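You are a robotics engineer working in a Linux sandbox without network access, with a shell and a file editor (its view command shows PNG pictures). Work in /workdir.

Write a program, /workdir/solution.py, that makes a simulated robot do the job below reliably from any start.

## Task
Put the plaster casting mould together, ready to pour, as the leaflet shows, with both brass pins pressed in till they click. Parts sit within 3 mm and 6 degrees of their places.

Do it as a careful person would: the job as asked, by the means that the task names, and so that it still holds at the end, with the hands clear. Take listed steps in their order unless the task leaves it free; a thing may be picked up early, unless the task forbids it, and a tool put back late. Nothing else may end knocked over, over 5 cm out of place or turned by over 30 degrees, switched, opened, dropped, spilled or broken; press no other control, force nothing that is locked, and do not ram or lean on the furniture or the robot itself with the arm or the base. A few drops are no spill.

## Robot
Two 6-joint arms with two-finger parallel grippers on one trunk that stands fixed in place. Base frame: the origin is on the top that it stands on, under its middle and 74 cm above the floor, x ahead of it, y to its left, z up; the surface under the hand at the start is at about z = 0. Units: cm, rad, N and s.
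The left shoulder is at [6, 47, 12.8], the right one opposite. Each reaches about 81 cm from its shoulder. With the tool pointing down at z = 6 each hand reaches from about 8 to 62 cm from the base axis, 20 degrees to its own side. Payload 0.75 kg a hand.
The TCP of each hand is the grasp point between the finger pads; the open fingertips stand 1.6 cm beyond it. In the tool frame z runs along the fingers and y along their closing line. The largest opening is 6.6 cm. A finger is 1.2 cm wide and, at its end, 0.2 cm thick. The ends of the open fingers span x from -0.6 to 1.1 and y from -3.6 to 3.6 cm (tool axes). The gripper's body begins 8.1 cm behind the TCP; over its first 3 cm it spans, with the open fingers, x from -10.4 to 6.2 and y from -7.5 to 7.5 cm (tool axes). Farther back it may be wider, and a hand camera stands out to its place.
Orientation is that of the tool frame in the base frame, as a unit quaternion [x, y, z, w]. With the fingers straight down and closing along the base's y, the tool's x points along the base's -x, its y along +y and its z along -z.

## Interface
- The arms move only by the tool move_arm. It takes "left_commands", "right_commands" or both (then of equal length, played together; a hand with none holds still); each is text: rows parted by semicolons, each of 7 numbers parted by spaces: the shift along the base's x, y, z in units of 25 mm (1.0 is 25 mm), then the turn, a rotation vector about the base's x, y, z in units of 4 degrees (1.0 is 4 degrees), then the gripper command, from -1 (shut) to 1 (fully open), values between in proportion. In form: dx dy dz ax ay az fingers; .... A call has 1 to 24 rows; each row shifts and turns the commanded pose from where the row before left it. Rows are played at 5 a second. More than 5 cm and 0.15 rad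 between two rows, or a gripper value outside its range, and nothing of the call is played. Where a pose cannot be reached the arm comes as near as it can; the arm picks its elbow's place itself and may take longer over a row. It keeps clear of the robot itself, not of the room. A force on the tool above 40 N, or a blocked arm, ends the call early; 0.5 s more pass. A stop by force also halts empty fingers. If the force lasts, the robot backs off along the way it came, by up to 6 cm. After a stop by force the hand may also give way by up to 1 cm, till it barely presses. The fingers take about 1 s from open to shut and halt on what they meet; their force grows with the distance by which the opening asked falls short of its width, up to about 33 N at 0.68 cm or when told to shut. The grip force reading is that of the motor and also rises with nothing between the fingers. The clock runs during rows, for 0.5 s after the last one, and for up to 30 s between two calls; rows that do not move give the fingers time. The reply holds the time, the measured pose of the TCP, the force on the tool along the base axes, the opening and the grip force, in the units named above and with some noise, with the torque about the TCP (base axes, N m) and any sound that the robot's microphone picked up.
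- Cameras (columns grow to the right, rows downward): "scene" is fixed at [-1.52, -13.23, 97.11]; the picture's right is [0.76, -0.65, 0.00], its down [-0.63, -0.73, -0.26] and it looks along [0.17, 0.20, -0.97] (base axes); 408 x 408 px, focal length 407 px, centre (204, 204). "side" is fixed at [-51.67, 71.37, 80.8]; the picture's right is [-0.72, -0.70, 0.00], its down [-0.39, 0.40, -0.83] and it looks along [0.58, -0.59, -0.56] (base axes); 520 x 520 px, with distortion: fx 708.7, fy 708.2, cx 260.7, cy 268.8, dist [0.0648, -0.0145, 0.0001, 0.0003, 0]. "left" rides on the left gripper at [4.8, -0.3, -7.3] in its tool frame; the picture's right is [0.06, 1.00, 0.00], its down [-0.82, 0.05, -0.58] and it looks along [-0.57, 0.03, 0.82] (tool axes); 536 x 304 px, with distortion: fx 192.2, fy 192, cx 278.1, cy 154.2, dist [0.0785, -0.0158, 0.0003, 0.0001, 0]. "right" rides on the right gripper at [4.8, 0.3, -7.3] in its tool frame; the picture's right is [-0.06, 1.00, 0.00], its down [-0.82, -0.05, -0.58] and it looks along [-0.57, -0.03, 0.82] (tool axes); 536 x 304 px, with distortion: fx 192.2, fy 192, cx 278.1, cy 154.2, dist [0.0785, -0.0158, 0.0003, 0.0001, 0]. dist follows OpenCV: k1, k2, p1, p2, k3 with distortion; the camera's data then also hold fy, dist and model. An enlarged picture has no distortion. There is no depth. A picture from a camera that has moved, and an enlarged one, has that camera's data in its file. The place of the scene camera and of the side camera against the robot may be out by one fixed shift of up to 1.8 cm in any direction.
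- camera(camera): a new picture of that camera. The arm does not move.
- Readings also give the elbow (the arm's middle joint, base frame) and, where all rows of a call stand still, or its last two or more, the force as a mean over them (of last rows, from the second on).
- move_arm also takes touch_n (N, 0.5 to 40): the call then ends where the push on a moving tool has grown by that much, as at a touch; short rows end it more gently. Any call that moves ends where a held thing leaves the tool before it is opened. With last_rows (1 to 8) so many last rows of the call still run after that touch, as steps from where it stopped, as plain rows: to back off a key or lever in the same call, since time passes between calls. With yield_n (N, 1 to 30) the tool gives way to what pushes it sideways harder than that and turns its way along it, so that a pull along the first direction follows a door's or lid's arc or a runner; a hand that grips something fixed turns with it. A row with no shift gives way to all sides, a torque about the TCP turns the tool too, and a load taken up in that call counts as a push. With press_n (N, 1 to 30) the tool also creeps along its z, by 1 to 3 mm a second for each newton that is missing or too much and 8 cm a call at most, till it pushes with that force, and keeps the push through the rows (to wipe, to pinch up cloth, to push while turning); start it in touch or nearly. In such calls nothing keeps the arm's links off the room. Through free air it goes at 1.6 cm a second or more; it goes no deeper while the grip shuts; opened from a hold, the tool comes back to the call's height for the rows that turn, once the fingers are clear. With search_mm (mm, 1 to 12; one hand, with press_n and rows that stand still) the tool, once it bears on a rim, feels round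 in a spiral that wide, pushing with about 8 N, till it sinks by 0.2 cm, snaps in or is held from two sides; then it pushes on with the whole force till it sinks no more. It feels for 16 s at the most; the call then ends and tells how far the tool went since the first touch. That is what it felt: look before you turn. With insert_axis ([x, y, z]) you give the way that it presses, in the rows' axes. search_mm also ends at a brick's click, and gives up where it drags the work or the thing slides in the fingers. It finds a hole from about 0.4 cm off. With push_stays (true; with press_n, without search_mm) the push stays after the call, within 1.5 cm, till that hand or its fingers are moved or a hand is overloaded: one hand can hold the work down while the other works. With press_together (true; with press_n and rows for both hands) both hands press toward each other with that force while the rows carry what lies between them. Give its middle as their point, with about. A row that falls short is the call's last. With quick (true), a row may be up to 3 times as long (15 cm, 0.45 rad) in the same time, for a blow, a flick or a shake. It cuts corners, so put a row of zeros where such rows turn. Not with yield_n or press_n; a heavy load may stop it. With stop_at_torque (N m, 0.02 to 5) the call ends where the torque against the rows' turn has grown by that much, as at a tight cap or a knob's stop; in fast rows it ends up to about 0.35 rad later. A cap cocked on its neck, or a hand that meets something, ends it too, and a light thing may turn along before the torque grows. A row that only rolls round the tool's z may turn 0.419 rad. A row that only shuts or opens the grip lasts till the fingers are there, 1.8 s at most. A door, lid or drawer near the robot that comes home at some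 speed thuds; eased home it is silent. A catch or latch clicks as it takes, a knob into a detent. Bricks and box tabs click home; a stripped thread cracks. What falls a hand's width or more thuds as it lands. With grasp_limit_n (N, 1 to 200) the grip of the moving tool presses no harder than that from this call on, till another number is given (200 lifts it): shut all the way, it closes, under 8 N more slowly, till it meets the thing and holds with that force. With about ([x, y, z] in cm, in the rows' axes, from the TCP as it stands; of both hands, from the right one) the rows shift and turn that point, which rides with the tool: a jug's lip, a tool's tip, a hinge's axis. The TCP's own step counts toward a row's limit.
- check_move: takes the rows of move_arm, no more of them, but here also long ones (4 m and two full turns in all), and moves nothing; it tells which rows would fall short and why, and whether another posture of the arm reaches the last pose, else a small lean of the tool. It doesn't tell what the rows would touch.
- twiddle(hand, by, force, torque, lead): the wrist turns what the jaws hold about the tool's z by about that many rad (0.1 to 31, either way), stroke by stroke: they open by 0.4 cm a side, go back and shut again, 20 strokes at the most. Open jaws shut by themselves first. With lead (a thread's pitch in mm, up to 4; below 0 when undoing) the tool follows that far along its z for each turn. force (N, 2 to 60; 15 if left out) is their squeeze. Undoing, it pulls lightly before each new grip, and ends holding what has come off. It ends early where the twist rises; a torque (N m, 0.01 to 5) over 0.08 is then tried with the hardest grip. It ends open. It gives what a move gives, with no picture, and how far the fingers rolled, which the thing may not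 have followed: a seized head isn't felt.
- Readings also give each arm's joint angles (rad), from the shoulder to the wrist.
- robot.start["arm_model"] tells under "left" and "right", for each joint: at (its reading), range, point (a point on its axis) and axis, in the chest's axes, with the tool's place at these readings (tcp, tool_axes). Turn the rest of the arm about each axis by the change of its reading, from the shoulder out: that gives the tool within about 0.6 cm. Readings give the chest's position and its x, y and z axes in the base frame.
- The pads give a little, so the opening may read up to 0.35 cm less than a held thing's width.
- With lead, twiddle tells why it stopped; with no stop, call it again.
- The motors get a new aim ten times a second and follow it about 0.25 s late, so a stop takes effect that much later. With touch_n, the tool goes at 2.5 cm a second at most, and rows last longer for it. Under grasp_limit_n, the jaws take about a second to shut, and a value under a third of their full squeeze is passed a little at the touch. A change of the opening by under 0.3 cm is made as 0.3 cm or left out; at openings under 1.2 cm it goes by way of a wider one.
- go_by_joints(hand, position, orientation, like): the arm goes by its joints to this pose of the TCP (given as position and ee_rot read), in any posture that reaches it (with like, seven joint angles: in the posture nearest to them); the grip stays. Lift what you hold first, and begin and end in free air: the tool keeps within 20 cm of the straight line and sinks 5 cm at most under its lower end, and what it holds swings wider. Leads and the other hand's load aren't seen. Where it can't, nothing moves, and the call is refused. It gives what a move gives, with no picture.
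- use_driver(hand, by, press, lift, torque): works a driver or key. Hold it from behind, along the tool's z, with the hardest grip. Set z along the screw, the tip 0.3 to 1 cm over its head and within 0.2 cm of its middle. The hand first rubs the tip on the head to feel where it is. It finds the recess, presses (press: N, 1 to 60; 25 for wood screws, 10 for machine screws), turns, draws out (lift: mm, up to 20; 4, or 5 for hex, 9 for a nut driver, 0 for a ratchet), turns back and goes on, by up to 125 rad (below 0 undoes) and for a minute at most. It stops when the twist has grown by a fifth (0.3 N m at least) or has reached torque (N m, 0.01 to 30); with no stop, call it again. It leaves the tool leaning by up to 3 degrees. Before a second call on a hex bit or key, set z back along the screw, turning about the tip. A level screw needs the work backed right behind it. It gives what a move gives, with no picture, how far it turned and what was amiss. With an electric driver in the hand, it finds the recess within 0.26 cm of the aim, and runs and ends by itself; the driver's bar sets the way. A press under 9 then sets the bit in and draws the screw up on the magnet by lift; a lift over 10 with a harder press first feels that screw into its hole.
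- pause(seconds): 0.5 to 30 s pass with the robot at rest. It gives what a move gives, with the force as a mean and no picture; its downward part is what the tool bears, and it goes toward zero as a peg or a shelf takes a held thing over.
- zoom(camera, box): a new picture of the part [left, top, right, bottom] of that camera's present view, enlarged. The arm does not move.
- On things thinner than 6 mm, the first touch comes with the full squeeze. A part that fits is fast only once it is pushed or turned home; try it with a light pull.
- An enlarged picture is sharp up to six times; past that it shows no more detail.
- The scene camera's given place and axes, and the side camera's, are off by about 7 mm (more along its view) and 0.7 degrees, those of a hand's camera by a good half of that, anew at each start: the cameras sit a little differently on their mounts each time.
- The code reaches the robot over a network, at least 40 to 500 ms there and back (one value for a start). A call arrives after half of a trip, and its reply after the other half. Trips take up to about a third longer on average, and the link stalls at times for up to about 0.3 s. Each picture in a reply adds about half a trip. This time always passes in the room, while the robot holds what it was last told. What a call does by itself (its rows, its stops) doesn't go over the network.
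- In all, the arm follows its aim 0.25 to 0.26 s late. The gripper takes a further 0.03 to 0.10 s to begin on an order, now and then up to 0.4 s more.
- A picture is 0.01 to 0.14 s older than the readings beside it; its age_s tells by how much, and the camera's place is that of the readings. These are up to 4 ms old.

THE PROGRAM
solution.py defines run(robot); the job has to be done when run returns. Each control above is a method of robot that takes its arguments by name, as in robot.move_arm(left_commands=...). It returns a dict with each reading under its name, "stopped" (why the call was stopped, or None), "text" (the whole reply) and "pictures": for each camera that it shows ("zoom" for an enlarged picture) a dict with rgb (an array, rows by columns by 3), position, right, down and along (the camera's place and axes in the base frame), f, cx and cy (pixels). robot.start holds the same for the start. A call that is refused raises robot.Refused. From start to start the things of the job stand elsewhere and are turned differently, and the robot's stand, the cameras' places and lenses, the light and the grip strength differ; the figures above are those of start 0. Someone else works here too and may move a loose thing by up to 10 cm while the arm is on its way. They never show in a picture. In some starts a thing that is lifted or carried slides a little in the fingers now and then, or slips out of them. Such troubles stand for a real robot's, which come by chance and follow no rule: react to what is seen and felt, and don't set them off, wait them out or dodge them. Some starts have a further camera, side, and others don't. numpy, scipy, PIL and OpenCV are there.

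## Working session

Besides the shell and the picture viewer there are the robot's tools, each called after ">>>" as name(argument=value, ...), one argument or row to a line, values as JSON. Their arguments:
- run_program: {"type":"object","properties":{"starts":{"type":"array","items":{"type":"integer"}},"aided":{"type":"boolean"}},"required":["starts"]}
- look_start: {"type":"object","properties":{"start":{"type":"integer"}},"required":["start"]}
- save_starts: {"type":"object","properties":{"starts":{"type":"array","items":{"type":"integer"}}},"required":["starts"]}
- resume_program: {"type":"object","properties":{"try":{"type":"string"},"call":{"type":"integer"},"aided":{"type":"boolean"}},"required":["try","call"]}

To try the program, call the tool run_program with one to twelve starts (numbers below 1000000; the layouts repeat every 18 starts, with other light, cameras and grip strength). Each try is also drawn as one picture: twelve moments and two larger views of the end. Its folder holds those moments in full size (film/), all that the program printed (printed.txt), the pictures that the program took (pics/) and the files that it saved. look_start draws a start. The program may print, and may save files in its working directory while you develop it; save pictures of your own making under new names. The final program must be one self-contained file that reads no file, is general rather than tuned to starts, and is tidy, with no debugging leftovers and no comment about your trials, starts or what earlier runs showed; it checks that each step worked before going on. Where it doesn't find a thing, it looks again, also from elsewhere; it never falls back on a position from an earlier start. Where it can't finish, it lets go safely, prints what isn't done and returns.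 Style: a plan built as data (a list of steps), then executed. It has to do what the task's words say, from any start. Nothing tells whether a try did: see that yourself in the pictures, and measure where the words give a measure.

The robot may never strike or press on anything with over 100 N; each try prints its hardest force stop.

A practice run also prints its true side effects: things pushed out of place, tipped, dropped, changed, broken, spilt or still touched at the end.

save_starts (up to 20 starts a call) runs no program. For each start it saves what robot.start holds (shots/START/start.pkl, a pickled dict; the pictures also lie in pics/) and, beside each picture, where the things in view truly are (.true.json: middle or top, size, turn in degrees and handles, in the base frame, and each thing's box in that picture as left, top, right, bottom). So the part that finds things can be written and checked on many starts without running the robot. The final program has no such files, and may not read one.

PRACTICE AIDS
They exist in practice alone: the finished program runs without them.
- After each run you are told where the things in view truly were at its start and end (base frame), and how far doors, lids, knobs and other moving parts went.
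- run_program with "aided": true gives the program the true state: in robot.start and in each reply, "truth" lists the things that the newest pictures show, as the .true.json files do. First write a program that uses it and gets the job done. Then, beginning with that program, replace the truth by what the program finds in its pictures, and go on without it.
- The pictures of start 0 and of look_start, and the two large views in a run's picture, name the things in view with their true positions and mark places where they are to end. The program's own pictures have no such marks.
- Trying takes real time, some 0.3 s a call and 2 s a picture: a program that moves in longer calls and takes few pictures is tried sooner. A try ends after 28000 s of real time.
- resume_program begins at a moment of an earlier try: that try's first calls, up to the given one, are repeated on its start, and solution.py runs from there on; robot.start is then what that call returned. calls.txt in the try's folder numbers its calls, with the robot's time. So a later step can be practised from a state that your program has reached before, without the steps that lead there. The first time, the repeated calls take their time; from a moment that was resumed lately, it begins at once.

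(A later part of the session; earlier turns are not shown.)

```bash
cd /workdir && cat src/40_*.py
```

```text
# ------------------------------------------------------------------ what is known of where things are

class Trouble(Exception):
    """Something did not go as meant."""


class GiveUp(Exception):
    """Going on would do more harm than good."""


def carry_twist(pose):
    """The matrix that takes a twist in a frame's own axes to one about the origin."""
    rot = pose[:3, :3]
    return np.block([[rot, np.cross(pose[:3, 3], rot.T).T], [np.zeros((3, 3)), rot]])


class Belief:
    """One Kalman filter over the errors of all cameras, joints and things, six to a node."""

    def __init__(self):
        self.nodes, self.covariance = [], np.zeros((0, 0))

    def add(self, node, covariance):
        node.belief, node.slot = self, slice(6 * len(self.nodes), 6 * len(self.nodes) + 6)
        self.nodes.append(node)
        self.covariance = np.pad(self.covariance, (0, 6))
        self.covariance[node.slot, node.slot] = covariance
        return node

    def slopes(self, node, about, seen_from=None):
        """How the errors twist a node about a point, relative to another node or to the room."""
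        slopes = np.zeros((6, len(self.covariance)))
        for sign, link in ((1, node), (-1, seen_from)):
            while link is not None:
                slopes[:, link.slot] += sign * link.twists()
                link = link.parent
        return carry_twist(shift(-np.asarray(about))) @ slopes

    def doubt(self, slopes):
        return slopes @ self.covariance @ slopes.T

    def restate(self, node, slopes):
        """Let a node's errors be from now on these sums of the present ones."""
        change = np.eye(len(self.covariance))
        change[node.slot] = slopes
        self.covariance = change @ self.covariance @ change.T

    def absorb(self, slopes, before, mean, after):
        """Take in that a quantity, with covariance `before`, has turned out as `mean` with covariance `after`."""
        gain = self.covariance @ slopes.T @ np.linalg.inv(before)
        self.covariance -= gain @ (before - after) @ gain.T
        self.covariance = (self.covariance + self.covariance.T) / 2
        for node in self.nodes:
            node.correct(gain[node.slot] @ mean)

    @contextmanager
    def on_trial(self):
        """Take back all that has been learnt meanwhile if trouble shows it to be unsound."""
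        covariance, states = self.covariance.copy(), [(node, getattr(node, node.state)) for node in self.nodes]
        try:
            yield
        except Trouble:
            self.covariance = covariance
            for node, state in states:
                setattr(node, node.state, state)
            raise

    def measure(self, slopes, values, noise):
        noise = np.diag(np.broadcast_to(noise, len(values)) ** 2.0)
        self.absorb(slopes, self.doubt(slopes) + noise, values, np.zeros_like(noise))


class Node:
    """A frame whose pose is estimated, in the room or riding on a parent."""
    state = "local"

    def __init__(self, local, parent=None):
        self.local, self.parent = local, parent

    @property
    def pose(self):
        return self.local if self.parent is None else self.parent.pose @ self.local

    def twists(self):
        return carry_twist(self.pose)

    def correct(self, error):
        self.local = self.local @ twisted(error, np.zeros(3))

    def loosen(self, covariance, at):
        """Allow that it has moved by a twist about the origin of frame `at`, in that frame's axes."""
        into = carry_twist(inverse(self.pose) @ at)
        self.belief.covariance[self.slot, self.slot] += into @ covariance @ into.T

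    def ride_on(self, parent):
        pose = self.pose
        self.belief.restate(self, carry_twist(inverse(pose)) @ self.belief.slopes(self, np.zeros(3), parent))
        self.parent, self.local = parent, pose if parent is None else inverse(parent.pose) @ pose

    def displace(self, motion):
        """Move the frame by a known motion in its own axes."""
        self.belief.restate(self, carry_twist(inverse(motion)) @ np.eye(len(self.belief.covariance))[self.slot])
        self.local = self.local @ motion


# ------------------------------------------------------------------ the arms

JOINT_AXES = (2, 1, 1, 2, 1, 2)
JOINT_STEPS = np.array([(0, 0, 0), (0, 0, 0), (5.955, 0, 30), (0, 0, 20), (0, 0, 10), (0, 0, 20)])
JOINT_RANGE = np.array([(-1.05, 1.32), (-1.2, 1.15), (0.5, 2.95), (-2.95, 2.95), (0.28, 2.12), (-2.97, 2.97)])
PARKED = np.array([-0.45, 0.0, 1.2, 0.0, 1.94, -0.45])
PLAY = np.array([5, 11, 7, 1.6, 1.6, 3]) * 1e-3
SAG = np.array([0, -15, -9, 0, 0, 0]) * 1e-3
STIFFNESS = np.array([70, 220, 200, 35, 70, 10]) * 100.0


class Arm:
    """An arm with soft joints. `q` is what its motors read, `aim` what they are told, `offsets` their errors.

    `leads` tells how far its aim must lead each joint before it moves, backward and forward.
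    """
    state, parent = "offsets", None

    def __init__(self, robot, name):
        self.robot, self.name = robot, name
        side = 1 if name == "right" else -1
        self.signs = np.array([side, 1, 1, side, 1, side])
        self.shoulder = np.array([6, -47 * side, 12.8])
        self.offsets, self.leads, self.ways = np.zeros(6), SAG + np.outer((-1, 1), PLAY), np.zeros(6)
        self.jaws, self.held, self.grasp, self.clicked, self.calibrated = 1.0, None, None, False, False
        self.astray, self.failures, self.outlooks = False, [], []
        self.read(robot.start)
        self.aim = self.q

    def frames(self, q):
        """The frame after each joint; the last one is the tool's."""
        angles = q * self.signs
        frames, pose = [], shift(self.shoulder)
        for k, axis in enumerate(JOINT_AXES):
            step = np.tile(shift(JOINT_STEPS[k]), angles.shape[:-1] + (1, 1))
            a, b = (axis + 1) % 3, (axis + 2) % 3
            step[..., a, a] = step[..., b, b] = np.cos(angles[..., k])
            step[..., b, a] = np.sin(angles[..., k])
            step[..., a, b] = -step[..., b, a]
            pose = pose @ step
            frames.append(pose)
        return frames

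    def solve(self, poses):
        """The joint angles that put the tool at poses."""
        wrist = poses[..., :3, 3] - 20 * poses[..., :3, 2] - self.shoulder
        upper, crook = np.hypot(5.955, 30), np.arctan2(5.955, 30)
        bend = np.arccos(np.clip((np.sum(wrist ** 2, -1) - upper ** 2 - 900) / (60 * upper), -1, 1))
        lean = (np.arctan2(np.hypot(wrist[..., 0], wrist[..., 1]), wrist[..., 2])
                - np.arctan2(30 * np.sin(bend), upper + 30 * np.cos(bend)))
        q = np.zeros(poses.shape[:-2] + (6,))
        q[..., 0] = np.arctan2(wrist[..., 1], wrist[..., 0]) * self.signs[0]
        q[..., 1], q[..., 2] = lean - crook, bend + crook
        rot = inverse(self.frames(q)[2]) @ poses
        q[..., 3] = np.arctan2(rot[..., 1, 2], rot[..., 0, 2]) * self.signs[3]
        q[..., 4] = np.arccos(np.clip(rot[..., 2, 2], -1, 1))
        q[..., 5] = np.arctan2(rot[..., 2, 1], -rot[..., 2, 0]) * self.signs[5]
        return q

    def readings_at(self, poses):
        return self.solve(poses) - self.offsets

    def pose_at(self, q):
        return self.frames(q + self.offsets)[5]

    @property
    def pose(self):
        return self.pose_at(self.q)

    def twists(self):
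        frames = self.frames(self.q + self.offsets)
        return np.array([carry_twist(f)[:, 3 + axis] for f, axis in zip(frames, JOINT_AXES)]).T * self.signs

    def correct(self, error):
        self.offsets = self.offsets + error

    def loosen(self, angles):
        self.belief.covariance[self.slot, self.slot] += np.diag(np.broadcast_to(angles, 6) ** 2)

    def fingers(self, shapes):
        return [(shape, self.pose @ shift(0, side * self.width / 2, 0)) for shape, side in zip(shapes, SIDES)]

    def read(self, reply):
        pose = self.frames(np.delete(reply[f"{self.name}_joint angles"], 2))[5]
        pose[:3, 3] = reply[f"{self.name}_position"]
        self.q, self.width = self.solve(pose), reply[f"{self.name}_gripper_width"]
        self.force = np.array(reply.get(f"{self.name}_mean force", reply[f"{self.name}_ft_force"]))
        self.clicked |= any(sound in reply["text"] for sound in ("click", "snap"))

    def send(self, aims, rest=2):
        """Play a row for each of the joint aims, then some that stand still."""
        aims = np.array([self.aim, *aims])
        legs = [np.linspace(a, b, 2 + int(size / 1.35))[1:] for a, b, size in zip(aims, aims[1:], self.row_sizes(aims))]
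        aims = np.vstack([aims[:1], *legs, np.tile(aims[-1], (rest, 1))])
        self.loosen(np.sqrt(np.abs(np.diff(aims, axis=0)).sum()) * np.array([4, 4, 4, 8, 8, 8]) * 1e-4)
        while len(aims) > 1:
            poses = self.frames(aims[:25])[5]
            rows = np.c_[np.diff(poses[:, :3, 3], axis=0) / 2.5, rotvec_of(poses[1:] @ inverse(poses[:-1])) / (4 * DEG)]
            text = ";".join(" ".join(f"{value:.5f}" for value in (*row, self.jaws)) for row in rows)
            reply = self.robot.move_arm(**{f"{self.name}_commands": text})
            self.read(reply)
            self.aim, aims = aims[len(rows)], aims[24:]
            if reply["stopped"] or np.abs(self.aim - self.q).max() > 0.25:
                self.aim, self.astray = self.q, True
                raise Trouble(f"the {self.name} arm was stopped: {reply['stopped'] or 'it fell short'}")

    def row_sizes(self, q):
        """How many rows at full pace it takes from each posture to the next."""
        poses = self.frames(q)[5]
        cosines = (np.sum(poses[1:, :3, :3] * poses[:-1, :3, :3], axis=(1, 2)) - 1) / 2
        return np.max([np.linalg.norm(np.diff(poses[:, :3, 3], axis=0), axis=1) / 3.2,
                       np.arccos(np.clip(cosines, -1, 1)) / 0.1, np.abs(np.diff(q, axis=0)).max(1) / 0.12], axis=0)

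    def paced(self, corners, pace):
        """Joint angles, one set a row, along straight legs between corners, starting and ending gently."""
        fine = np.vstack([np.linspace(a, b, 20) for a, b in zip(corners[:-1], corners[1:])])
        covered = np.r_[0, np.cumsum(self.row_sizes(fine))] / pace
        rows = np.arange(int(covered[-1]) + 1 + 2 * (covered[-1] > 1))
        shares = np.cumsum(np.minimum(np.minimum(rows + 1, len(rows) - rows), 3))
        return np.array([np.interp(shares / shares[-1] * covered[-1], covered, joint) for joint in fine.T]).T

    def follow(self, corners, pace=1.0):
        """Pass through joint readings in free air, and learn from the end how far the aims must lead."""
        start, anchor, ways, aims = self.q, self.q, np.zeros(6), []
        for q in self.paced([start, *corners], pace):
            going = np.abs(q - anchor) > 0.0007
            ways, anchor = np.where(going, np.sign(q - anchor), ways), np.where(going, q, anchor)
            aims.append(q + self.lead(ways))
        self.send(aims)
        error, went = self.aim - self.q - self.lead(ways), self.q - start
        if np.abs(went).max() > 0.15:
            self.leads += error * (ways != 0)
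        else:
            self.leads += [ways < 0, ways > 0] * np.where(went * ways > 0.001, 0.6, 1.0) * error
        play = np.clip((self.leads[1] - self.leads[0]) / 2, 0.3 * PLAY, 2 * PLAY)
        self.leads = np.clip(self.leads.mean(0), SAG - 0.03, SAG + 0.03) + np.outer((-1, 1), play)
        self.ways = np.where(ways != 0, ways, self.ways)

    def lead(self, ways):
        """By how much the aims must lead the joints to move them in these directions, or to leave them at rest."""
        return np.select([ways < 0, ways > 0], self.leads, np.clip(self.aim - self.q, *self.leads))

    def glide(self, pose, pace=0.5):
        """Move the tool along a straight line."""
        start = self.pose
        shares = np.linspace(0, 1, 2 + int(gap(start, pose)[0]))[1:]
        corners = self.readings_at(np.array([blend(start, pose, share) for share in shares]))
        if np.abs(np.diff([self.q, *corners], axis=0)).max() > 0.5 or posture_room(corners).min() < -0.04:
            raise Trouble(f"the {self.name} arm cannot go straight there")
        self.follow(corners, pace)

    def slopes_at(self, point):
        """How each joint shifts and turns a point that rides on the tool."""
        return carry_twist(shift(-moved(self.pose, point))) @ self.twists()

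    def settle(self, pose, within, point=TIP):
        """Bring the tool to a pose, trimming with as few joints as will do, since each that moves may overshoot."""
        if gap(pose, self.pose)[0] > 0.3 or gap(pose, self.pose)[1] > 0.03:
            self.glide(pose)
        weights = 1 / np.array([within, within, 1.5 * within, *[0.008 + within / 15] * 3])
        for _ in range(8):
            miss = weights * np.r_[moved(pose, point) - moved(self.pose, point), rotvec_of(pose @ inverse(self.pose))]
            if miss @ miss < 1.5:
                return
            slopes, used = weights[:, None] * self.slopes_at(point), grid(*[(0, 1)] * 6)[1:]
            steps = np.linalg.pinv(slopes * used[:, None]) @ miss
            risks = used * np.where(steps * self.ways > 0, 0.0006, 0.0016) * np.linalg.norm(slopes, axis=0)
            misses = np.sum((steps @ slopes.T - miss) ** 2 + risks ** 2, axis=1)
            if misses.min() > 0.9 * miss @ miss:
                return
            self.follow([self.q + steps[misses.argmin()]])

    def push(self, way, depth, limit, point=TIP, bearing=0.0):
        """Go along a direction by `depth`, or till a click, or till a force of `limit` gets the tool no farther.

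        It bears down meanwhile with a force of `bearing`, tells how far it went, and leaves the arm at ease.
        """
        start, first, gone, force, self.clicked = self.pose, self.q, 0.0, 0.0, False
        ways = self.readings_at(shift(min(depth, 1.0) * way) @ start) - first
        lead = self.lead(ways * (np.abs(ways) > 0.001))
        while gone < depth - 0.07 and force <= limit and not self.clicked and np.linalg.norm(self.force) < 34:
            ahead = self.readings_at(shift(min(gone + 0.22, depth) * way) @ start)
            self.send([ahead + lead + (force * way - bearing * Z) @ self.slopes_at(point)[:3] / STIFFNESS])
            before, gone = gone, way @ (moved(self.pose, point) - moved(start, point))
            force = max(force + 3.0 * (gone - before < 0.06) - 3.0 * (gone - before > 0.3), 0.0)
        if force or bearing:
            self.send(self.paced([self.aim, self.q + self.leads.mean(0)], 0.5))
        return gone

    def set_jaws(self, opening):
        jaws = 2 * min(opening, WIDEST) / WIDEST - 1
        if abs(jaws - self.jaws) > 0.01:
            self.jaws = jaws
            self.send([], rest=4)

    def take_over(self, rise):
        """Rise by the joints, so that their aims are known from here on."""
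        aim = np.clip(self.readings_at(shift(0, 0, rise) @ self.pose), *JOINT_RANGE.T)
        pose = self.frames(aim)[5]
        self.read(self.robot.go_by_joints(hand=self.name, position=pose[:3, 3].tolist(),
                                          orientation=Rotation.from_matrix(pose[:3, :3]).as_quat().tolist(),
                                          like=np.insert(aim, 2, 0).tolist()))
        self.aim, self.astray, self.leads = aim, False, SAG + np.outer((-1, 1), PLAY)


def posture_room(q):
    """How far each posture is from the nearest end of a joint's working range."""
    return np.minimum(q - JOINT_RANGE[:, 0], JOINT_RANGE[:, 1] - q).min(-1)
```

```bash
cd /workdir && cat src/50_*.py
```

```text
# ------------------------------------------------------------------ the lie of the table

CELL = 0.25
MAP_X, MAP_Y = np.arange(-20, 95, CELL), np.arange(-80, 80, CELL)
MAP_POINTS = grid(MAP_X, MAP_Y).reshape(len(MAP_X), len(MAP_Y), 2)
WORK_AREA = np.array([(-7, -56), (78, 50)])
POLE = Shape([lathe([(4.5, 0), (4.5, 9)], sides=16),
              np.vstack([ring(2.6, 9, sides=12), ring(3.2, 70, (-14, 0), sides=12)])], step=5)
PEDESTAL = Shape([lathe([(10.5, 0), (10.5, 2.2)], sides=16), lathe([(6.5, 0), (6.5, 17)], sides=16)], step=5)
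LEAFLET_STAND = Shape([[(x, y, z) for x in (-21, 21) for y, z in ((-9.65, 0), (-9.65, 0.5), (5.4, 26.5), (9.7, 0))]],
                      step=5)
CLOTH_TINT = ((-2.0, -0.15), (-1.0, 2.0))


def map_cells(points):
    return tuple(np.clip(np.rint((points[..., k] - axis[0]) / CELL).astype(int), 0, len(axis) - 1)
                 for k, axis in enumerate((MAP_X, MAP_Y)))


def raise_heights(heights, shape, pose):
    for solid, planes in zip(shape.solids, shape.planes):
        rows, cols = map_cells(moved(pose, solid))
        part = np.s_[rows.min():rows.max() + 1, cols.min():cols.max() + 1]
        planes = planes @ inverse(pose)
        rise = np.where(np.abs(planes[:, 2]) < 1e-6, 1e-6, planes[:, 2])
        levels = (0.03 * (1 - rise ** 2) - planes[:, 3] - MAP_POINTS[part] @ planes[:, :2].T) / rise
        top, bottom = levels[..., rise > 0].min(-1), levels[..., rise < 0].max(-1)
        heights[part] = np.maximum(heights[part], np.where(top >= bottom, top, 0))


class Terrain:
    """A height map that tells how much room there is round points."""
    REACHES = np.array([-1, 0, 1, 2, 3, 4, 6, 8, 12, 16, 22, 30])

    def __init__(self, heights):
        self.heights = heights
        kernels = [cv2.getStructuringElement(form, (3, 3)) for form in (cv2.MORPH_CROSS, cv2.MORPH_RECT)]
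        grown = itertools.accumulate(range(self.REACHES[-1]), lambda h, k: cv2.dilate(h, kernels[k % 2]),
                                     initial=heights)
        layers = [layer for k, layer in enumerate(grown) if k in self.REACHES]
        self.layers = np.stack([cv2.erode(heights, kernels[0])] + layers, -1)
        self.least = np.r_[-np.inf, (self.REACHES[:-1] + 0.5) * CELL].astype(np.float32)

    def room(self, points):
        above = points[..., 2:].astype(np.float32) - self.layers[map_cells(points)]
        return np.maximum(above, self.least).min(-1)


# ------------------------------------------------------------------ the things on it, and the cameras

GOOD_MATCH, NO_MATCH = 0.42, 0.28
SEARCHES = {  # for the parts that have no colour of their own: ways to lie, likeliest first, and the match needed
    HALF: [([(down, ALL_ROUND) for down in (-Z, (0.2, 0, -1))], 0.44),
           ([(down, ALL_ROUND) for down in ((0.1, 0.2, -1), (0.1, -0.2, -1), (-0.2, 0, -1))], 0.44),
           (HALF.rests[1:], 0.58)],
    COLLAR: [(COLLAR.rests[:1], 0.5), ([((0.3, 0, -1), ALL_ROUND)], 0.5), (COLLAR.rests[1:], 0.65)]}


class Thing(Node):
    def __init__(self, kind, local, parent=None):
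        super().__init__(local, parent)
        self.kind, self.goal, self.presses, self.shunts, self.clicked = kind, None, 0, 0, False
        self.match, self.doubted, self.ambiguous = 1.0, False, bool(kind.lookalikes)

    @property
    def middle(self):
        return moved(self.pose, self.kind.shape.centre)

    @property
    def item(self):
        return self.kind.shape, self.pose

    def may_have_moved(self, shifts, turns):
        self.loosen(spread(shifts, turns), shift(self.middle))


class Camera(Node):
    def __init__(self, robot, name, arm=None):
        picture = robot.start["pictures"][name]
        self.robot, self.name, self.white = robot, name, None
        self.size, self.lens = np.array(picture["rgb"].shape[1::-1]), View.of(picture)
        self.mount = inverse(arm.pose) @ self.lens.pose if arm else self.lens.pose
        super().__init__(self.mount, arm)

    def current(self, view):
        view.pose, view.white = self.pose, self.white
        return view

    def picture(self):
        view = View.of(self.robot.camera(camera=self.name)["pictures"][self.name])
        if self.parent:
            self.parent.q = self.parent.solve(view.pose @ inverse(self.mount))
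        return self.current(view)

    def close_up(self, point, reach):
        """A picture that shows at least `reach` round a point, enlarged unless the camera rides on a hand."""
        if self.parent:
            return self.picture()
        lens = self.current(self.lens)
        half = np.clip(reach * lens.pixels_per_cm(point), self.size[0] / 12, self.size.min() / 2 - 1)
        middle = np.clip(lens.project(point) + (self.size - lens.size) / 2, half + 0.5, self.size - half - 0.5)
        reply = self.robot.zoom(camera=self.name, box=np.r_[middle - half, middle + half].tolist())
        return self.current(View.of(reply["pictures"]["zoom"]))

    def mosaic(self):
        """The whole work area in one sharp picture."""
        view = self.picture()
        detail = view.pixels_per_cm(np.r_[WORK_AREA.mean(0), 0])
        whole, side = view.cut((0, 0), view.size, 8.5 / detail), self.size[0] * detail / 8.5
        area = view.project(np.insert(grid(*np.linspace(*WORK_AREA, 20).T), 2, 0, axis=1))
        area = area[view.contains(area)]
        counts = np.ceil(np.ptp(area, axis=0) / side).astype(int)
        for pixel in grid(*map(np.linspace, area.min(0) + side / 2, area.max(0) - side / 2, counts)):
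            if np.any(np.abs(area - pixel).max(1) < side / 2):
                spot = view.on_level(pixel, 0)
                whole.paste(self.close_up(spot, 0.52 * side / view.pixels_per_cm(spot)))
        return whole


class World:
    """All that is known of the things. `places` lists for each part where it belongs on the foot."""

    def __init__(self, robot, places):
        self.belief, self.things, self.mirages, self.places = Belief(), [], [], places
        self.cloth, self.unseen = np.zeros((2, *MAP_POINTS.shape[:2]), bool)
        self.arms = [self.belief.add(Arm(robot, name), spread(0.012, 0.04)) for name in ("right", "left")]
        self.fixed = [self.belief.add(Camera(robot, name), spread(1.3, 0.012))
                      for name in ("scene", "side") if name in robot.start["pictures"]]
        for arm in self.arms:
            arm.camera = self.belief.add(Camera(robot, arm.name, arm), spread((0.25, 0.25, 0.5), 0.005))

    def all_of(self, kind):
        return [thing for thing in self.things if thing.kind is kind]

    @property
    def foot(self):
        return self.all_of(FOOT)[0]

    @property
    def board(self):
        return self.all_of(BOARD)[0]

    @property
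    def is_calibrated(self):
        return any(arm.calibrated for arm in self.arms)

    def fixtures(self):
        return [(POLE, np.eye(4))] + [(PEDESTAL, shift(arm.shoulder * (1, 1, 0))) for arm in self.arms]

    def heights(self, without=()):
        heights = np.zeros(MAP_POINTS.shape[:2], np.float32)
        for thing in self.things:
            if thing not in without and thing.parent not in self.arms:
                raise_heights(heights, LEAFLET_STAND if thing.kind is LEAFLET else thing.kind.shape, thing.pose)
            if thing.kind is BOARD:
                for *seat, radius in SEATS[PIN] + SEATS[FUNNEL]:
                    heights[np.linalg.norm(MAP_POINTS - moved(thing.pose, seat)[:2], axis=2) < radius] = seat[2]
        return heights

    def ground(self):
        """The heights of all that loose parts can lie on."""
        return self.heights([thing for thing in self.things if thing.kind not in (BOARD, FOOT) and not thing.goal])

    def heaps(self):
        """The heights allowed for cloth, and for whatever may lie out of sight where no part is known to be."""
        unknown = self.unseen.astype(np.uint8)
        for thing in self.things:
            if thing.kind in PARTS and thing.parent is None:
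                cell = map_cells(thing.middle)
                cv2.circle(unknown, (int(cell[1]), int(cell[0])), int((thing.kind.shape.radius + 5) / CELL), 0, -1)
        return np.minimum(2 * CELL * cv2.distanceTransform(unknown | self.cloth, cv2.DIST_L2, 3), 12)

    def obstacles(self, without=()):
        heights = np.maximum(self.heights(without), self.heaps())
        if not self.is_calibrated:
            heights = cv2.dilate(heights, np.ones((17, 17))) + 1.0
        for item in self.fixtures():
            raise_heights(heights, *item)
        return heights

    def screens(self, camera, without=()):
        """All that may stand in a camera's way."""
        screens = [(thing.kind.tinted, thing.pose, 0.0 if thing.kind in (BOARD, FOOT) else 0.04)
                   for thing in self.things if thing not in without]
        for arm in self.arms:
            frames = arm.frames(arm.q + arm.offsets)
            screens += [(*item, 0.06) for item in arm.fingers(FINGERS) if arm not in without]
            if arm is not camera.parent:
                screens += [(PALM, frames[5], 0.3), (LINK, frames[1], 0.3), (LINK, frames[2], 0.3)]
        return screens + [(POLE, np.eye(4), 0.0)]

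    # -------------------------------------------------------------- following things that are known

    def align(self, camera, view, node, items, screens, detail):
        """Lay items that ride on a node over a picture. Gives the motion, and what to tell the belief."""
        view = camera.current(view)
        edges = expected_edges(view, items, screens)
        if edges.weights.sum() < 25:
            return None, None
        about = edges.points.mean(0)
        slopes = self.belief.slopes(node, about, camera)
        doubt = self.belief.doubt(slopes) + spread(0.025, 0.003)
        found = register(view, items, doubt, about, screens, detail)
        return twisted(found.closest, about), (slopes, doubt, found.twist, found.covariance)

    def observe(self, camera, view, thing, enough=GOOD_MATCH):
        """Correct the belief by a picture of a thing. Tells whether it is there, or None if that cannot be told."""
        screens = self.screens(camera, [thing])
        motion, news = self.align(camera, view, thing, [thing.item], screens, thing.kind.detail)
        if motion is None:
            return None
        score, seen = quality(view, thing.kind, motion @ thing.pose, screens)
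        _, doubt, twist, _ = news
        if score < enough or twist @ np.linalg.solve(doubt, twist) > 40:
            return None if seen < 0.4 or NO_MATCH < score < enough else False
        self.belief.absorb(*news)
        if thing.kind is FOOT and seen > 0.5:
            on, _ = tint_spots(camera.current(view), *thing.item, screens)
            camera.white = np.median(sample(view.rgb, on[None])[0], axis=0).astype(np.float32)
        return True

    def refit(self, camera, view, thing, leeways, at, guesses=(), ceiling=1.0):
        """Observe a thing that may have slid or tipped, or be at another guess, taking the least leeway that fits.

        A match that is better than `ceiling` earns no more leeway.
        """
        screens, known, options = self.screens(camera, [thing]), self.belief.covariance, []
        for (level, leeway), (rank, guess) in itertools.product(enumerate(leeways), enumerate([thing.local, *guesses])):
            thing.local, self.belief.covariance = guess, known.copy()
            thing.loosen(leeway, thing.pose @ at)
            motion, news = self.align(camera, view, thing, [thing.item], screens, thing.kind.detail)
            sound = motion is not None and news[2] @ np.linalg.solve(news[1], news[2]) < 25
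            score = quality(view, thing.kind, motion @ thing.pose, screens)[0] if sound else 0.0
            merit = max(min(score, ceiling), GOOD_MATCH) - 0.04 * level - 0.03 * (rank > 0)
            options.append((merit, max(score, GOOD_MATCH), guess, self.belief.covariance))
        _, thing.match, thing.local, self.belief.covariance = max(options, key=lambda option: option[0])
        return self.observe(camera, view, thing)

    def tell_apart(self, camera, view, thing):
        """Settle by a picture which way round a thing lies, if one way matches clearly best."""
        kind, screens, motions = thing.kind, self.screens(camera, [thing]), (np.eye(4), *thing.kind.lookalikes)
        poses = [fitted_pose(camera.current(view), kind, thing.pose @ m, spread(0.35, 0.08), screens) for m in motions]
        scores = np.array([quality(view, kind, pose, screens)[0] for pose in poses])
        best = scores.argmax()
        if scores[best] > max(scores[0] + 0.05, GOOD_MATCH):
            thing.displace(motions[best])
            thing.may_have_moved(0.35, 0.08)
            self.observe(camera, view, thing)
            self.rest(thing)
        thing.ambiguous = scores[best] < max(np.sort(scores)[-2] + 0.11, 0.65)

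    def has_toppled(self, camera, view, kind, pose, without=()):
        """Whether a picture shows a coloured part that should stand at a pose much rather as lying there."""
        if not kind.tint:
            return False
        spot = self.ground_at(camera.current(view), view.project(moved(pose, kind.shape.centre)[None]))[0]
        lying, _ = identify(view, kind, spot, [rest for rest in kind.rests if rest[0][2] > -0.9],
                            self.screens(camera, [*without, self.board, self.foot]))
        return lying > max(quality(view, kind, pose, self.screens(camera, without))[0] + 0.12, 0.65)

    def review(self, camera, view, without=()):
        """Observe all that a picture shows sharply. Gives the things that it shows not to be there."""
        return [thing for thing in self.things
                if thing not in without and thing.kind not in (LEAFLET, BOARD) and thing.parent not in self.arms
                and camera.current(view).pixels_per_cm(thing.middle) > 0.7 * thing.kind.detail
                and self.observe(camera, view, thing) is False]

    def share_seen(self, lens, pose, thing):
        """How much of a thing a camera would see from a pose."""
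        view = View(lens.rgb, pose, lens.f, lens.centre)
        screens = [(*other.item, 0.0) for other in self.things if other is not thing] + [(POLE, np.eye(4), 0.0)]
        return in_sight(view, moved(thing.pose, thing.kind.shape.inner), screens).mean()

    def observe_fingers(self, arm, view):
        blades, screens = arm.fingers(BLADES), []
        motion, news = self.align(arm.camera, view, arm, blades, screens, 8.0)
        if agreement(view, [(shape, motion @ pose) for shape, pose in blades])[0] > 0.6:
            self.belief.absorb(*news)

    def look(self, things, cameras):
        """Look at things with cameras. Tells for each whether it is where it is thought to be (None: unseen)."""
        verdicts = [[] for _ in things]
        for camera in cameras:
            points = np.vstack([moved(thing.pose, thing.kind.shape.inner) for thing in things])
            shown = in_sight(camera.current(camera.lens), points, self.screens(camera, things))
            if shown.mean() < 0.05:
                continue
            middle = (points.min(0) + points.max(0)) / 2
            view = camera.close_up(middle, np.linalg.norm(points - middle, axis=1).max() + 2)
            for thing, verdict in zip(things, verdicts):
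                verdict.append(self.observe(camera, view, thing))
        return [True if True in verdict else False if False in verdict else None for verdict in verdicts]

    def rest(self, thing):
        """Use that a thing rests on what is under it, and flat where it can."""
        kind = thing.kind
        ground = self.ground()
        down = -thing.pose[2, :3]
        if kind.is_round and abs(down[2]) < 0.99:
            thing.displace(turn(Z * ((np.arctan2(down[1], down[0]) + SPIN / 2) % SPIN - SPIN / 2)))
        tilt = levelling(kind, thing.pose)
        skin = np.vstack([kind.shape.corners, kind.shape.points])
        points = moved(turn(tilt, thing.middle) @ thing.pose, skin)
        levels = ground[map_cells(points[points[:, 2] < points[:, 2].min() + 0.15])]
        flat = np.ptp(levels) < 0.1 and np.linalg.norm(tilt) < (0.2 if kind.shape.radius < 3 else 0.08)
        if flat or not kind.grasps:
            height = {FOOT: BOARD_TOP, BOARD: 0}.get(kind, np.median(levels)) - points[:, 2].min()
            self.belief.measure(self.belief.slopes(thing, thing.middle)[2:5], np.r_[height, tilt[:2]],
                                (0.03, *[0.04 / kind.shape.radius] * 2))
        else:
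            points = moved(thing.pose, skin)
            gaps = points[:, 2] - cv2.erode(ground, np.ones((3, 3)))[map_cells(points)]
            self.belief.measure(self.belief.slopes(thing, points[gaps.argmin()])[2:3], -gaps.min(keepdims=True), 0.4)

    # -------------------------------------------------------------- finding things

    def missing(self):
        return [kind for kind, count in WANTED.items() if len(self.all_of(kind)) < count]

    def forget(self, thing):
        self.things = [other for other in self.things if thing not in (other, other.parent)]

    def is_free(self, kind, pose):
        """Whether a thing could be there without being in something that is known."""
        points = moved(pose, kind.shape.inner)
        solids = [(thing.kind.tinted, thing.pose, 0.0) for thing in self.things if thing.kind is not LEAFLET]
        solids += [(LEAFLET_STAND, thing.pose @ shift(0, 0, -1), -0.7) for thing in self.all_of(LEAFLET)]
        slack = 0.3 if self.is_calibrated else 2.5
        solids += [(shape, at @ shift(0, 0, -1.6 * slack), -slack) for shape, at in self.fixtures()]
        return kind not in PARTS or all(np.mean(shape.distance(moved(inverse(at), points)) < margin) < 0.25
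                                        for shape, at, margin in solids)

    def ground_at(self, view, pixels):
        """Where the rays through pixels meet the mould, or else a level between the table's and the board's."""
        spots = view.on_level(pixels, 0.8)
        if self.all_of(BOARD) and self.all_of(FOOT):
            mould = [thing for thing in self.things if thing.goal and thing.kind in (HALF, COLLAR)] + [self.foot]
            for level in np.arange(BOARD_TOP + FOOT_TOP, 18, 0.8):
                tops = view.on_level(pixels, level)
                for thing in mould:
                    hit = thing.kind.shape.distance(moved(inverse(thing.pose), tops - 0.4 * Z)) < 0
                    spots[hit] = tops[hit]
        return spots

    def candidates(self, camera, view, kind, rests):
        """Spots in a picture where a thing of some kind may lie, best first."""
        found, kept, screens = [], [], self.screens(camera, self.all_of(BOARD) + self.all_of(FOOT))
        spacing = view.f * (0.12 if kind is HALF else 0.2)
        for spot in self.ground_at(view, grid(*[np.arange(spacing / 3, n + spacing / 2, spacing) for n in view.size])):
            reach = 0.55 * spacing / view.pixels_per_cm(spot)
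            near = np.all(np.abs(spot[:2] - np.clip(spot[:2], *WORK_AREA)) < reach)
            if kind in PARTS:
                near &= BOARD.shape.distance(moved(inverse(self.board.pose), spot[None]))[0] < reach + 16
            if near and (camera.parent is None or np.linalg.norm(spot - view.eye) < 45):
                found += seek(view, kind, ways_to_lie(kind, rests, spot), reach, places=3)
        for _, pose in sorted(found, key=lambda entry: -entry[0]):
            under = np.r_[moved(pose, kind.shape.centre)[:2], moved(pose, kind.shape.corners)[:, 2].min()]
            spot = self.ground_at(view, view.project(under[None]))[0]
            pose = shift(spot - under) @ pose
            apart = all(np.linalg.norm(spot - other) > 0.7 * kind.shape.radius for other in kept)
            if apart and np.all(spot[:2] == np.clip(spot[:2], *WORK_AREA)) and self.is_free(kind, pose) \
                    and in_sight(view, moved(pose, kind.shape.inner), screens).mean() > 0.25:
                kept.append(spot)
                yield spot

    def adopt(self, camera, view, kind, pose, doubt):
        thing = self.belief.add(Thing(kind, pose), np.zeros((6, 6)))
        thing.ride_on(camera)
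        self.belief.restate(thing, np.zeros((6, len(self.belief.covariance))))
        thing.ride_on(None)
        thing.may_have_moved(doubt, (kind.tilt / 2, kind.tilt / 2, 0.05))
        self.things.append(thing)
        self.observe(camera, view, thing)
        if thing.ambiguous:
            self.tell_apart(camera, view, thing)
        return thing

    def find_seated(self, camera, view, kind, poses):
        """Add things that a picture shows at any of some exact poses."""
        screens = self.screens(camera)
        for pose in poses:
            middle = moved(pose, kind.shape.centre)
            if kind in self.missing() and all(np.linalg.norm(thing.middle - middle) > 1.5 for thing in self.all_of(kind)):
                pose = fitted_pose(view, kind, pose, spread(0.15, 0.03), screens, reach=5)
                score, seen = quality(view, kind, pose, screens)
                if score > 0.55 and seen > 0.3 and not self.has_toppled(camera, view, kind, pose):
                    self.adopt(camera, view, kind, pose, 0.2)

    def find_leaflet(self, camera, view):
        """The leaflet stands behind the board and faces it."""
        tried = [self.board.pose @ shift(0, 29, 0) @ turn(Z * heading) for heading in np.arange(-25, 26, 2.5) * DEG]
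        options = []
        for _, pose in seek(view, LEAFLET, tried, 20, places=3, poses=3):
            pose = fitted_pose(view, LEAFLET, pose, spread((1, 1, 0.05), (0.002, 0.002, 0.04)), reach=12)
            options.append((quality(view, LEAFLET, pose, self.screens(camera))[0], pose))
        score, pose = max(options, key=lambda option: option[0], default=(0.0, None))
        if score > NO_MATCH:
            self.things.append(self.belief.add(Thing(LEAFLET, inverse(self.board.pose) @ pose, self.board),
                                               spread(0.5, 0.01)))

    def find(self, camera, view, kind):
        """Add the things of a kind that are missing, as far as a picture shows them."""
        if kind not in self.missing() or (kind not in (BOARD, FOOT) and {BOARD, FOOT} & set(self.missing())):
            return
        view = camera.current(view)
        if kind is LEAFLET:
            return self.find_leaflet(camera, view)
        if kind in PARTS:
            self.find_seated(camera, view, kind, [self.board.pose @ shift(seat[:3]) for seat in SEATS.get(kind, ())]
                             + [self.foot.pose @ place for owner, place in self.places if owner is kind])
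        for rests, enough in SEARCHES.get(kind, [(kind.rests, 0.58 if kind in PARTS else 0.44)]):
            judged = []
            for spot in itertools.islice(self.candidates(camera, view, kind, rests), 7):
                if kind not in self.missing():
                    return
                if camera.parent is None and any(mirage.kind is kind and np.linalg.norm((mirage.middle - spot)[:2]) < 1.5
                                                 for mirage in self.mirages):
                    continue
                screens = self.screens(camera, self.all_of(BOARD) + self.all_of(FOOT))
                score, pose = identify(view, kind, spot, rests, screens)
                if 0.42 < score < 0.72 and view.pixels_per_cm(spot) < 2 * kind.detail and camera.parent is None:
                    score, pose = identify(camera.close_up(spot, 2 * kind.shape.radius), kind, spot, rests, screens)
                if score > enough + 0.12 and self.is_free(kind, pose):
                    self.rest(self.adopt(camera, view, kind, pose, 1.0))
                elif score > enough:
                    judged.append((score, pose))
            for _, pose in sorted(judged, key=lambda entry: -entry[0]):
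                if kind in self.missing() and self.is_free(kind, pose):
                    self.rest(self.adopt(camera, view, kind, pose, 1.0))
            if kind not in self.missing():
                return

    def map_cloth(self, camera, view):
        """Mark each big patch of cloth colour, and what the picture leaves out away from the board."""
        points = np.insert(MAP_POINTS, 2, 1.5, axis=2)
        cloth = sample(camera.current(view).likeness(CLOTH_TINT), view.project(points)) > 0.5
        for thing in self.all_of(CLAMP) + self.all_of(LEAFLET):
            cloth[cloth] = ~thing.kind.shape.hides(moved(inverse(thing.pose), view.eye),
                                                   moved(inverse(thing.pose), points[cloth] * (1, 1, 0.1)), grow=0.5)
        cloth = cv2.morphologyEx(cloth.astype(np.uint8), cv2.MORPH_OPEN, np.ones((3, 3)))
        cloth = cv2.morphologyEx(cloth, cv2.MORPH_CLOSE, cv2.getStructuringElement(cv2.MORPH_ELLIPSE, (17, 17)))
        _, labels, stats, _ = cv2.connectedComponentsWithStats(cloth)
        self.cloth = (cloth > 0) & (stats[labels, cv2.CC_STAT_AREA] * CELL ** 2 > 25)
        beyond_board = np.abs(moved(inverse(self.board.pose), points)) - BOARD.shape.corners.max(0)
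        self.unseen = ~view.contains(view.project(points)) & (beyond_board[..., :2].max(2) > 5)
```

```bash
cd /workdir && cat src/60_*.py
```

```text
# ------------------------------------------------------------------ choosing how to move

STAND_OFF, LIFT = 5.0, 4.0
RELAY_COST, LEG_COST = 5.0, 0.8
DOWN = turn(Y * np.pi)
ARM_BALLS = {1: np.array([(0, 0, 18, 3.6), (0, 0, 24, 3.6), (0, 0, 30, 3.6), (6, 0, 30, 3.8)]),
             2: np.array([(0, 0, z, 3.4) for z in (6, 12, 18, 24, 30)]), 5: PALM_BALLS}


@dataclass(eq=False)
class Step:
    """One part to fit, with its pose on the foot."""
    name: str
    kind: Kind
    place: np.ndarray
    entry: float                # how far above its place it meets what takes it
    drops: tuple = (0.0,)       # the heights above its place from which it may be let go
    aside: tuple = (0, 0, 0)    # the side from which it comes in, to keep clear of its neighbours
    rests_on: Kind = FOOT
    press: float = 0.0          # the force with which it may be pressed home
    clicks: bool = False
    slides: bool = False        # whether it can be drawn into place where it sits

    @property
    def rise(self):
        return self.entry + 1.8


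@dataclass
class Goal:
    """Where a step's part is to go: halfway between its place and where the parts that bear it would have it."""
    step: Step
    foot: Thing
    bearers: list

    @property
    def pose(self):
        spot = self.step.place[:3, 3]
        slips = [moved(thing.local @ inverse(thing.goal.step.place), spot) - spot for thing in self.bearers]
        return self.foot.pose @ shift(np.mean(slips or [0 * spot], axis=0) * (0.5, 0.5, 0)) @ self.step.place


def raised(pose, height):
    return shift(0, 0, height) @ pose


def backed(pose, distance):
    return pose @ shift(0, 0, -distance)


def variants(kind):
    """The motions that leave a part looking the same."""
    spins = SPIN * np.arange(round(ALL_ROUND / SPIN) if kind.is_round else 1)
    return np.array([twin @ turn(Z * spin) for twin in kind.twins for spin in spins])


def crowding(room, wanted):
    return np.where(room > -0.15, np.maximum(1 - room / wanted, 0) ** 2, np.inf)


class Space:
    """The room that an arm has among the things as they lie. A cost is infinite where a move cannot be made.

    `slack` lets the joints pass their working ranges by a little, for a part that is in the hand already.
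    """

    def __init__(self, arm, terrain, slack=0.0):
        self.arm, self.terrain, self.slack = arm, terrain, slack

    def rooms(self, q, openings):
        """The least room round the fingers, and round the rest of the arm, in each posture."""
        frames = self.arm.frames(q + self.arm.offsets)
        finger = FINGER_POINTS + np.multiply.outer(openings / 2, Y)[..., None, :]
        fingers = moved(frames[5], np.concatenate([finger, finger * (1, -1, 1)], -2))
        body = [(self.terrain.room(moved(frames[k], balls[:, :3])) - balls[:, 3]).min(-1)
                for k, balls in ARM_BALLS.items()]
        return self.terrain.room(fingers + TIP_LEEWAY).min(-1), np.min(body, axis=0)

    def rate(self, stages):
        """The cost of passing through stages, each a stack of tool poses with the openings of the fingers."""
        cost = np.where(stages[0][0][..., 2, 2] < 0.2, 0.0, np.inf)
        postures = np.zeros((len(stages), *cost.shape, 6))
        for q, (poses, _) in zip(postures, stages):
            live = np.isfinite(cost)
            q[live] = self.arm.readings_at(poses[live])
            sound = (posture_room(q) > -self.slack) & (np.abs(q - postures[0]).max(-1) < 1)
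            cost[~sound] = np.inf
        for q, (_, openings) in zip(postures, stages):
            live = np.isfinite(cost)
            fingers, body = self.rooms(q[live], np.broadcast_to(openings, cost.shape)[live])
            cost[live] = np.maximum(cost[live], 5 * crowding(fingers, 0.55) + 6 * crowding(body, 1.8))
        return cost + np.max(strain(postures), axis=0)

    def rate_handling(self, tools, widths, openings, rise):
        """The cost of coming along the fingers to tool poses, shutting and rising; or of the reverse."""
        return self.rate([(backed(tools, back), openings) for back in (0, 1.5, 3, STAND_OFF)]
                         + [(raised(tools, up), widths) for up in (rise / 2, rise)])

    def rate_grasps(self, kind, grasps, poses, rise=LIFT):
        """The cost of handling a part at poses, for each of its variants and each grasp."""
        tools = (poses[..., None, :, :] @ variants(kind))[..., None, :, :] @ np.array([g.pose for g in grasps])
        widths, openings = np.array([(g.width, g.opening) for g in grasps]).T
        repeats = sum(3 * np.exp(-np.sum((tools - failed)[..., :3, :] ** 2 * (3, 3, 3, 0.2), axis=(-1, -2)))
                      for failed in self.arm.failures)
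        return self.rate_handling(tools, widths, openings, rise) + 0.4 * np.maximum(-tools[..., 2, 0], 0) + repeats

    def rate_stops(self, kind, stops):
        """The same for the best variant at each of many stops."""
        return np.vstack([self.rate_grasps(kind, kind.grasps, stops[k:k + 16]).min(1) for k in range(0, len(stops), 16)])

    def rate_goal(self, kind, grasps, goal):
        """The same at a goal, for each height from which the part is let go."""
        return np.array([self.rate_grasps(kind, grasps, raised(goal.pose, drop), goal.step.rise - drop) + 0.8 * drop
                         for drop in goal.step.drops])

    def viewpoints(self, point, distance):
        """Tool poses from which the hand's camera has a point before it, with their costs."""
        ahead = moved(self.arm.camera.local, distance * unit((0, -0.3, 1)))
        angles = grid(np.arange(0, 360, 20), np.arange(-40, 61, 20))
        poses = np.array([shift(point) @ turn(Z * heading) @ turn(Y * lean) @ DOWN @ shift(-ahead)
                          for heading, lean in angles * DEG])
        return poses, self.rate([(poses, WIDEST), (raised(poses, -2.5), WIDEST)]) + 2.0 * (angles[:, 1] < -30)

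    def least_room(self, q):
        arm = self.arm
        fingers, body = self.rooms(q, np.array(arm.width))
        if arm.held is None:
            return np.minimum(fingers, body)
        skin = arm.held.kind.shape.points
        load = moved(arm.pose_at(q), moved(arm.held.local, skin[::1 + len(skin) // 80]))
        return np.min([fingers, body, self.terrain.room(load).min(-1)], axis=0)

    def route(self, goal):
        """Joint readings to pass through on a clear way to a posture, with as wide a berth as can be had."""
        arm, dice, ends = self.arm, np.random.default_rng(0), np.array([self.arm.q, goal])
        poses, rooms = arm.pose_at(ends), self.least_room(ends)
        higher = arm.readings_at(np.vstack([raised(poses, up) for up in (3, 7, 13)]))
        anchors = np.vstack([ends, higher[posture_room(higher) > 0]])
        a, b = dice.choice(anchors, (2, 240))
        strays = dice.normal((0, -0.7, -0.4, 0, 0, 0), (1, 1, 1, 0.5, 1, 0.5), a.shape) * dice.uniform(0, 0.5, (240, 1))
        stations = np.clip(a + (b - a) * np.clip(dice.uniform(-0.4, 1.4, a.shape), 0, 1) + strays, *JOINT_RANGE.T)

        def is_clear(q):
            away = np.linalg.norm(arm.pose_at(q)[:, None, :3, 3] - poses[:, :3, 3], axis=2)
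            wanted = np.min(np.minimum(rooms, 0.7 * rooms) - 0.1 + 0.07 * berth * away, axis=1)
            return self.least_room(q) >= np.minimum(wanted, berth)

        for berth in (2.4, 1.4, 0.7):
            inner = np.vstack([anchors[2:], stations])
            path = shortest_path(np.vstack([ends, inner[is_clear(inner)]]), is_clear)
            if path is not None:
                return path
        raise Trouble(f"the {arm.name} arm has no clear way")


def shortest_path(stations, is_clear):
    """The stations to pass from the first to the second, trying straight legs between them as they are needed."""
    lengths = np.linalg.norm((stations[:, None] - stations) * (1, 1, 1, 0.4, 0.5, 0.2), axis=2)
    lengths, tried = lengths + LEG_COST, set()
    for _ in range(1200):
        distances, toward = dijkstra(lengths, indices=1, return_predecessors=True)
        if np.isinf(distances[0]):
            break
        path = [0]
        while path[-1] != 1:
            path.append(toward[path[-1]])
        for i, j in set(zip(path[:-1], path[1:])) - tried:
            tried.add((i, j))
            a, b = stations[[i, j]]
            if not is_clear(np.linspace(a, b, 2 + int(30 * np.abs(b - a).max()))).all():
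                lengths[i, j] = lengths[j, i] = np.inf
        if np.isfinite(lengths[path[:-1], path[1:]]).all():
            return stations[path[1:]]
    return None


def strain(q):
    """The cost of postures near the ends of the joints' ranges, stretched far, or with a straight wrist."""
    return (2.5 * crowding(posture_room(q), 0.06) + 1.5 * np.maximum(1 - (q[..., 2] - 0.5) / 0.5, 0) ** 2
            + 1.5 * np.maximum(1 - (q[..., 4] - 0.28) / 0.4, 0) ** 2)


def best_index(costs):
    return np.unravel_index(np.argmin(costs), costs.shape)


@dataclass
class Transfer:
    """One carry of a part: by which arm and grasp, on which variant of it, and to which stops if not to its place."""
    cost: float
    thing: Thing
    arm: Arm
    variant: np.ndarray
    grasp: Grasp
    stops: np.ndarray = ()


def resting_places(world, thing, dense=False, ignoring=(), rests=None):
    """Poses on free parts of the board, some way apart, where a part can be set down between two carries."""
    kind, poses, (spacing, step) = thing.kind, [], (4.0, 20 * DEG) if dense else (9.0, 30 * DEG)
    free = np.abs(world.obstacles([thing, *ignoring]) - BOARD_TOP) < 0.4
    room = CELL * cv2.distanceTransform(free.astype(np.uint8), cv2.DIST_L2, 3)
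    spots = moved(world.board.pose, grid(np.arange(-33, 34), np.arange(-12, 13), [BOARD_TOP]))
    for lying in resting_poses(kind, rests or kind.rests[:kind.steady], step):
        rooms = room[map_cells(spots[:, None] + moved(lying, np.vstack([kind.shape.corners, kind.shape.inner])))].min(1)
        while rooms.max() > (0.7 if kind is HALF else 2.0):
            spot = spots[rooms.argmax()]
            poses.append(shift(spot) @ lying)
            rooms[np.linalg.norm(spots - spot, axis=1) < spacing] = 0
    return np.reshape(poses, (-1, 4, 4))


def plan_transfer(world, thing, goal, stops=(), ignoring=()):
    """The best next carry of a part: straight to its goal or by way of some stops; with no goal, just to a stop."""
    kind, terrain = thing.kind, Terrain(world.obstacles([thing, *ignoring]))
    spaces, flaws = [Space(arm, terrain) for arm in world.arms], np.array([g.cost for g in kind.grasps])
    take = np.array([space.rate_grasps(kind, kind.grasps, thing.pose) for space in spaces]) + flaws
    give = np.full_like(take[:, 0], np.inf)
    if goal:
        give = np.array([space.rate_goal(kind, kind.grasps, goal).min(axis=(0, 1)) for space in spaces])
    onward = give
    if len(stops) and np.isfinite(take).any():
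        there = np.array([space.rate_stops(kind, stops) for space in spaces])
        for _ in range(2):
            beyond = (there + flaws + onward[:, None]).min(axis=(0, 2))[:, None] if goal else 0.0
            via = there + RELAY_COST + beyond
            onward = np.minimum(give, via.min(1))
    total = take + onward[:, None]
    hand, variant, grasp = best_index(total)
    transfer = Transfer(total.min(), thing, world.arms[hand], variants(kind)[variant], kind.grasps[grasp])
    if onward[hand, grasp] < give[hand, grasp]:
        costs = via[hand, :, grasp]
        transfer.stops = stops[np.argsort(costs)[:np.sum(costs < costs.min() + 1.0)]]
    return transfer


def cheapest(transfers):
    return min(transfers, key=lambda transfer: transfer.cost)


def plan_delivery(world, things, goal, ignoring=()):
    """The best next carry of any of some parts toward a goal, with ever more stops to choose from till it is good."""
    best = cheapest(plan_transfer(world, thing, goal, (), ignoring) for thing in things)
    for dense, good in ((False, 1.3 * RELAY_COST), (True, 3 * RELAY_COST)):
        if best.cost > good:
            best = cheapest(plan_transfer(world, thing, goal, resting_places(world, thing, dense, ignoring), ignoring)
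                            for thing in things)
    return best


def plan_move(world, things, goal):
    """The best next carry for a goal: that of one of the parts meant for it, or of another that is in their way."""
    best = plan_delivery(world, things, goal)
    others = [other for other in world.things if other.kind in PARTS and not other.goal]
    if best.cost < 2.5 * RELAY_COST or (ideal := plan_delivery(world, things, goal, others)).cost >= best.cost - RELAY_COST:
        return best
    sites = np.array([moved(pose, ideal.thing.kind.shape.centre)
                      for pose in (ideal.thing.pose, goal.pose, *ideal.stops[:1])])
    for other in others:
        distance = np.linalg.norm(sites - other.middle, axis=1).min()
        if other is not ideal.thing and distance < 16:
            stops = resting_places(world, other)
            away = np.linalg.norm(moved(stops, other.kind.shape.centre[None]) - sites, axis=2).min(1)
            clearing = plan_transfer(world, other, None, stops[away > 26])
            if clearing.cost > 2 * RELAY_COST:
                clearing = plan_transfer(world, other, None, stops[away > 18])
            clearing.cost += (min(plan_delivery(world, [ideal.thing], goal, [other]).cost, 100 + distance)
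                              + RELAY_COST * other.shunts)
            best = cheapest([best, clearing])
    return best
```

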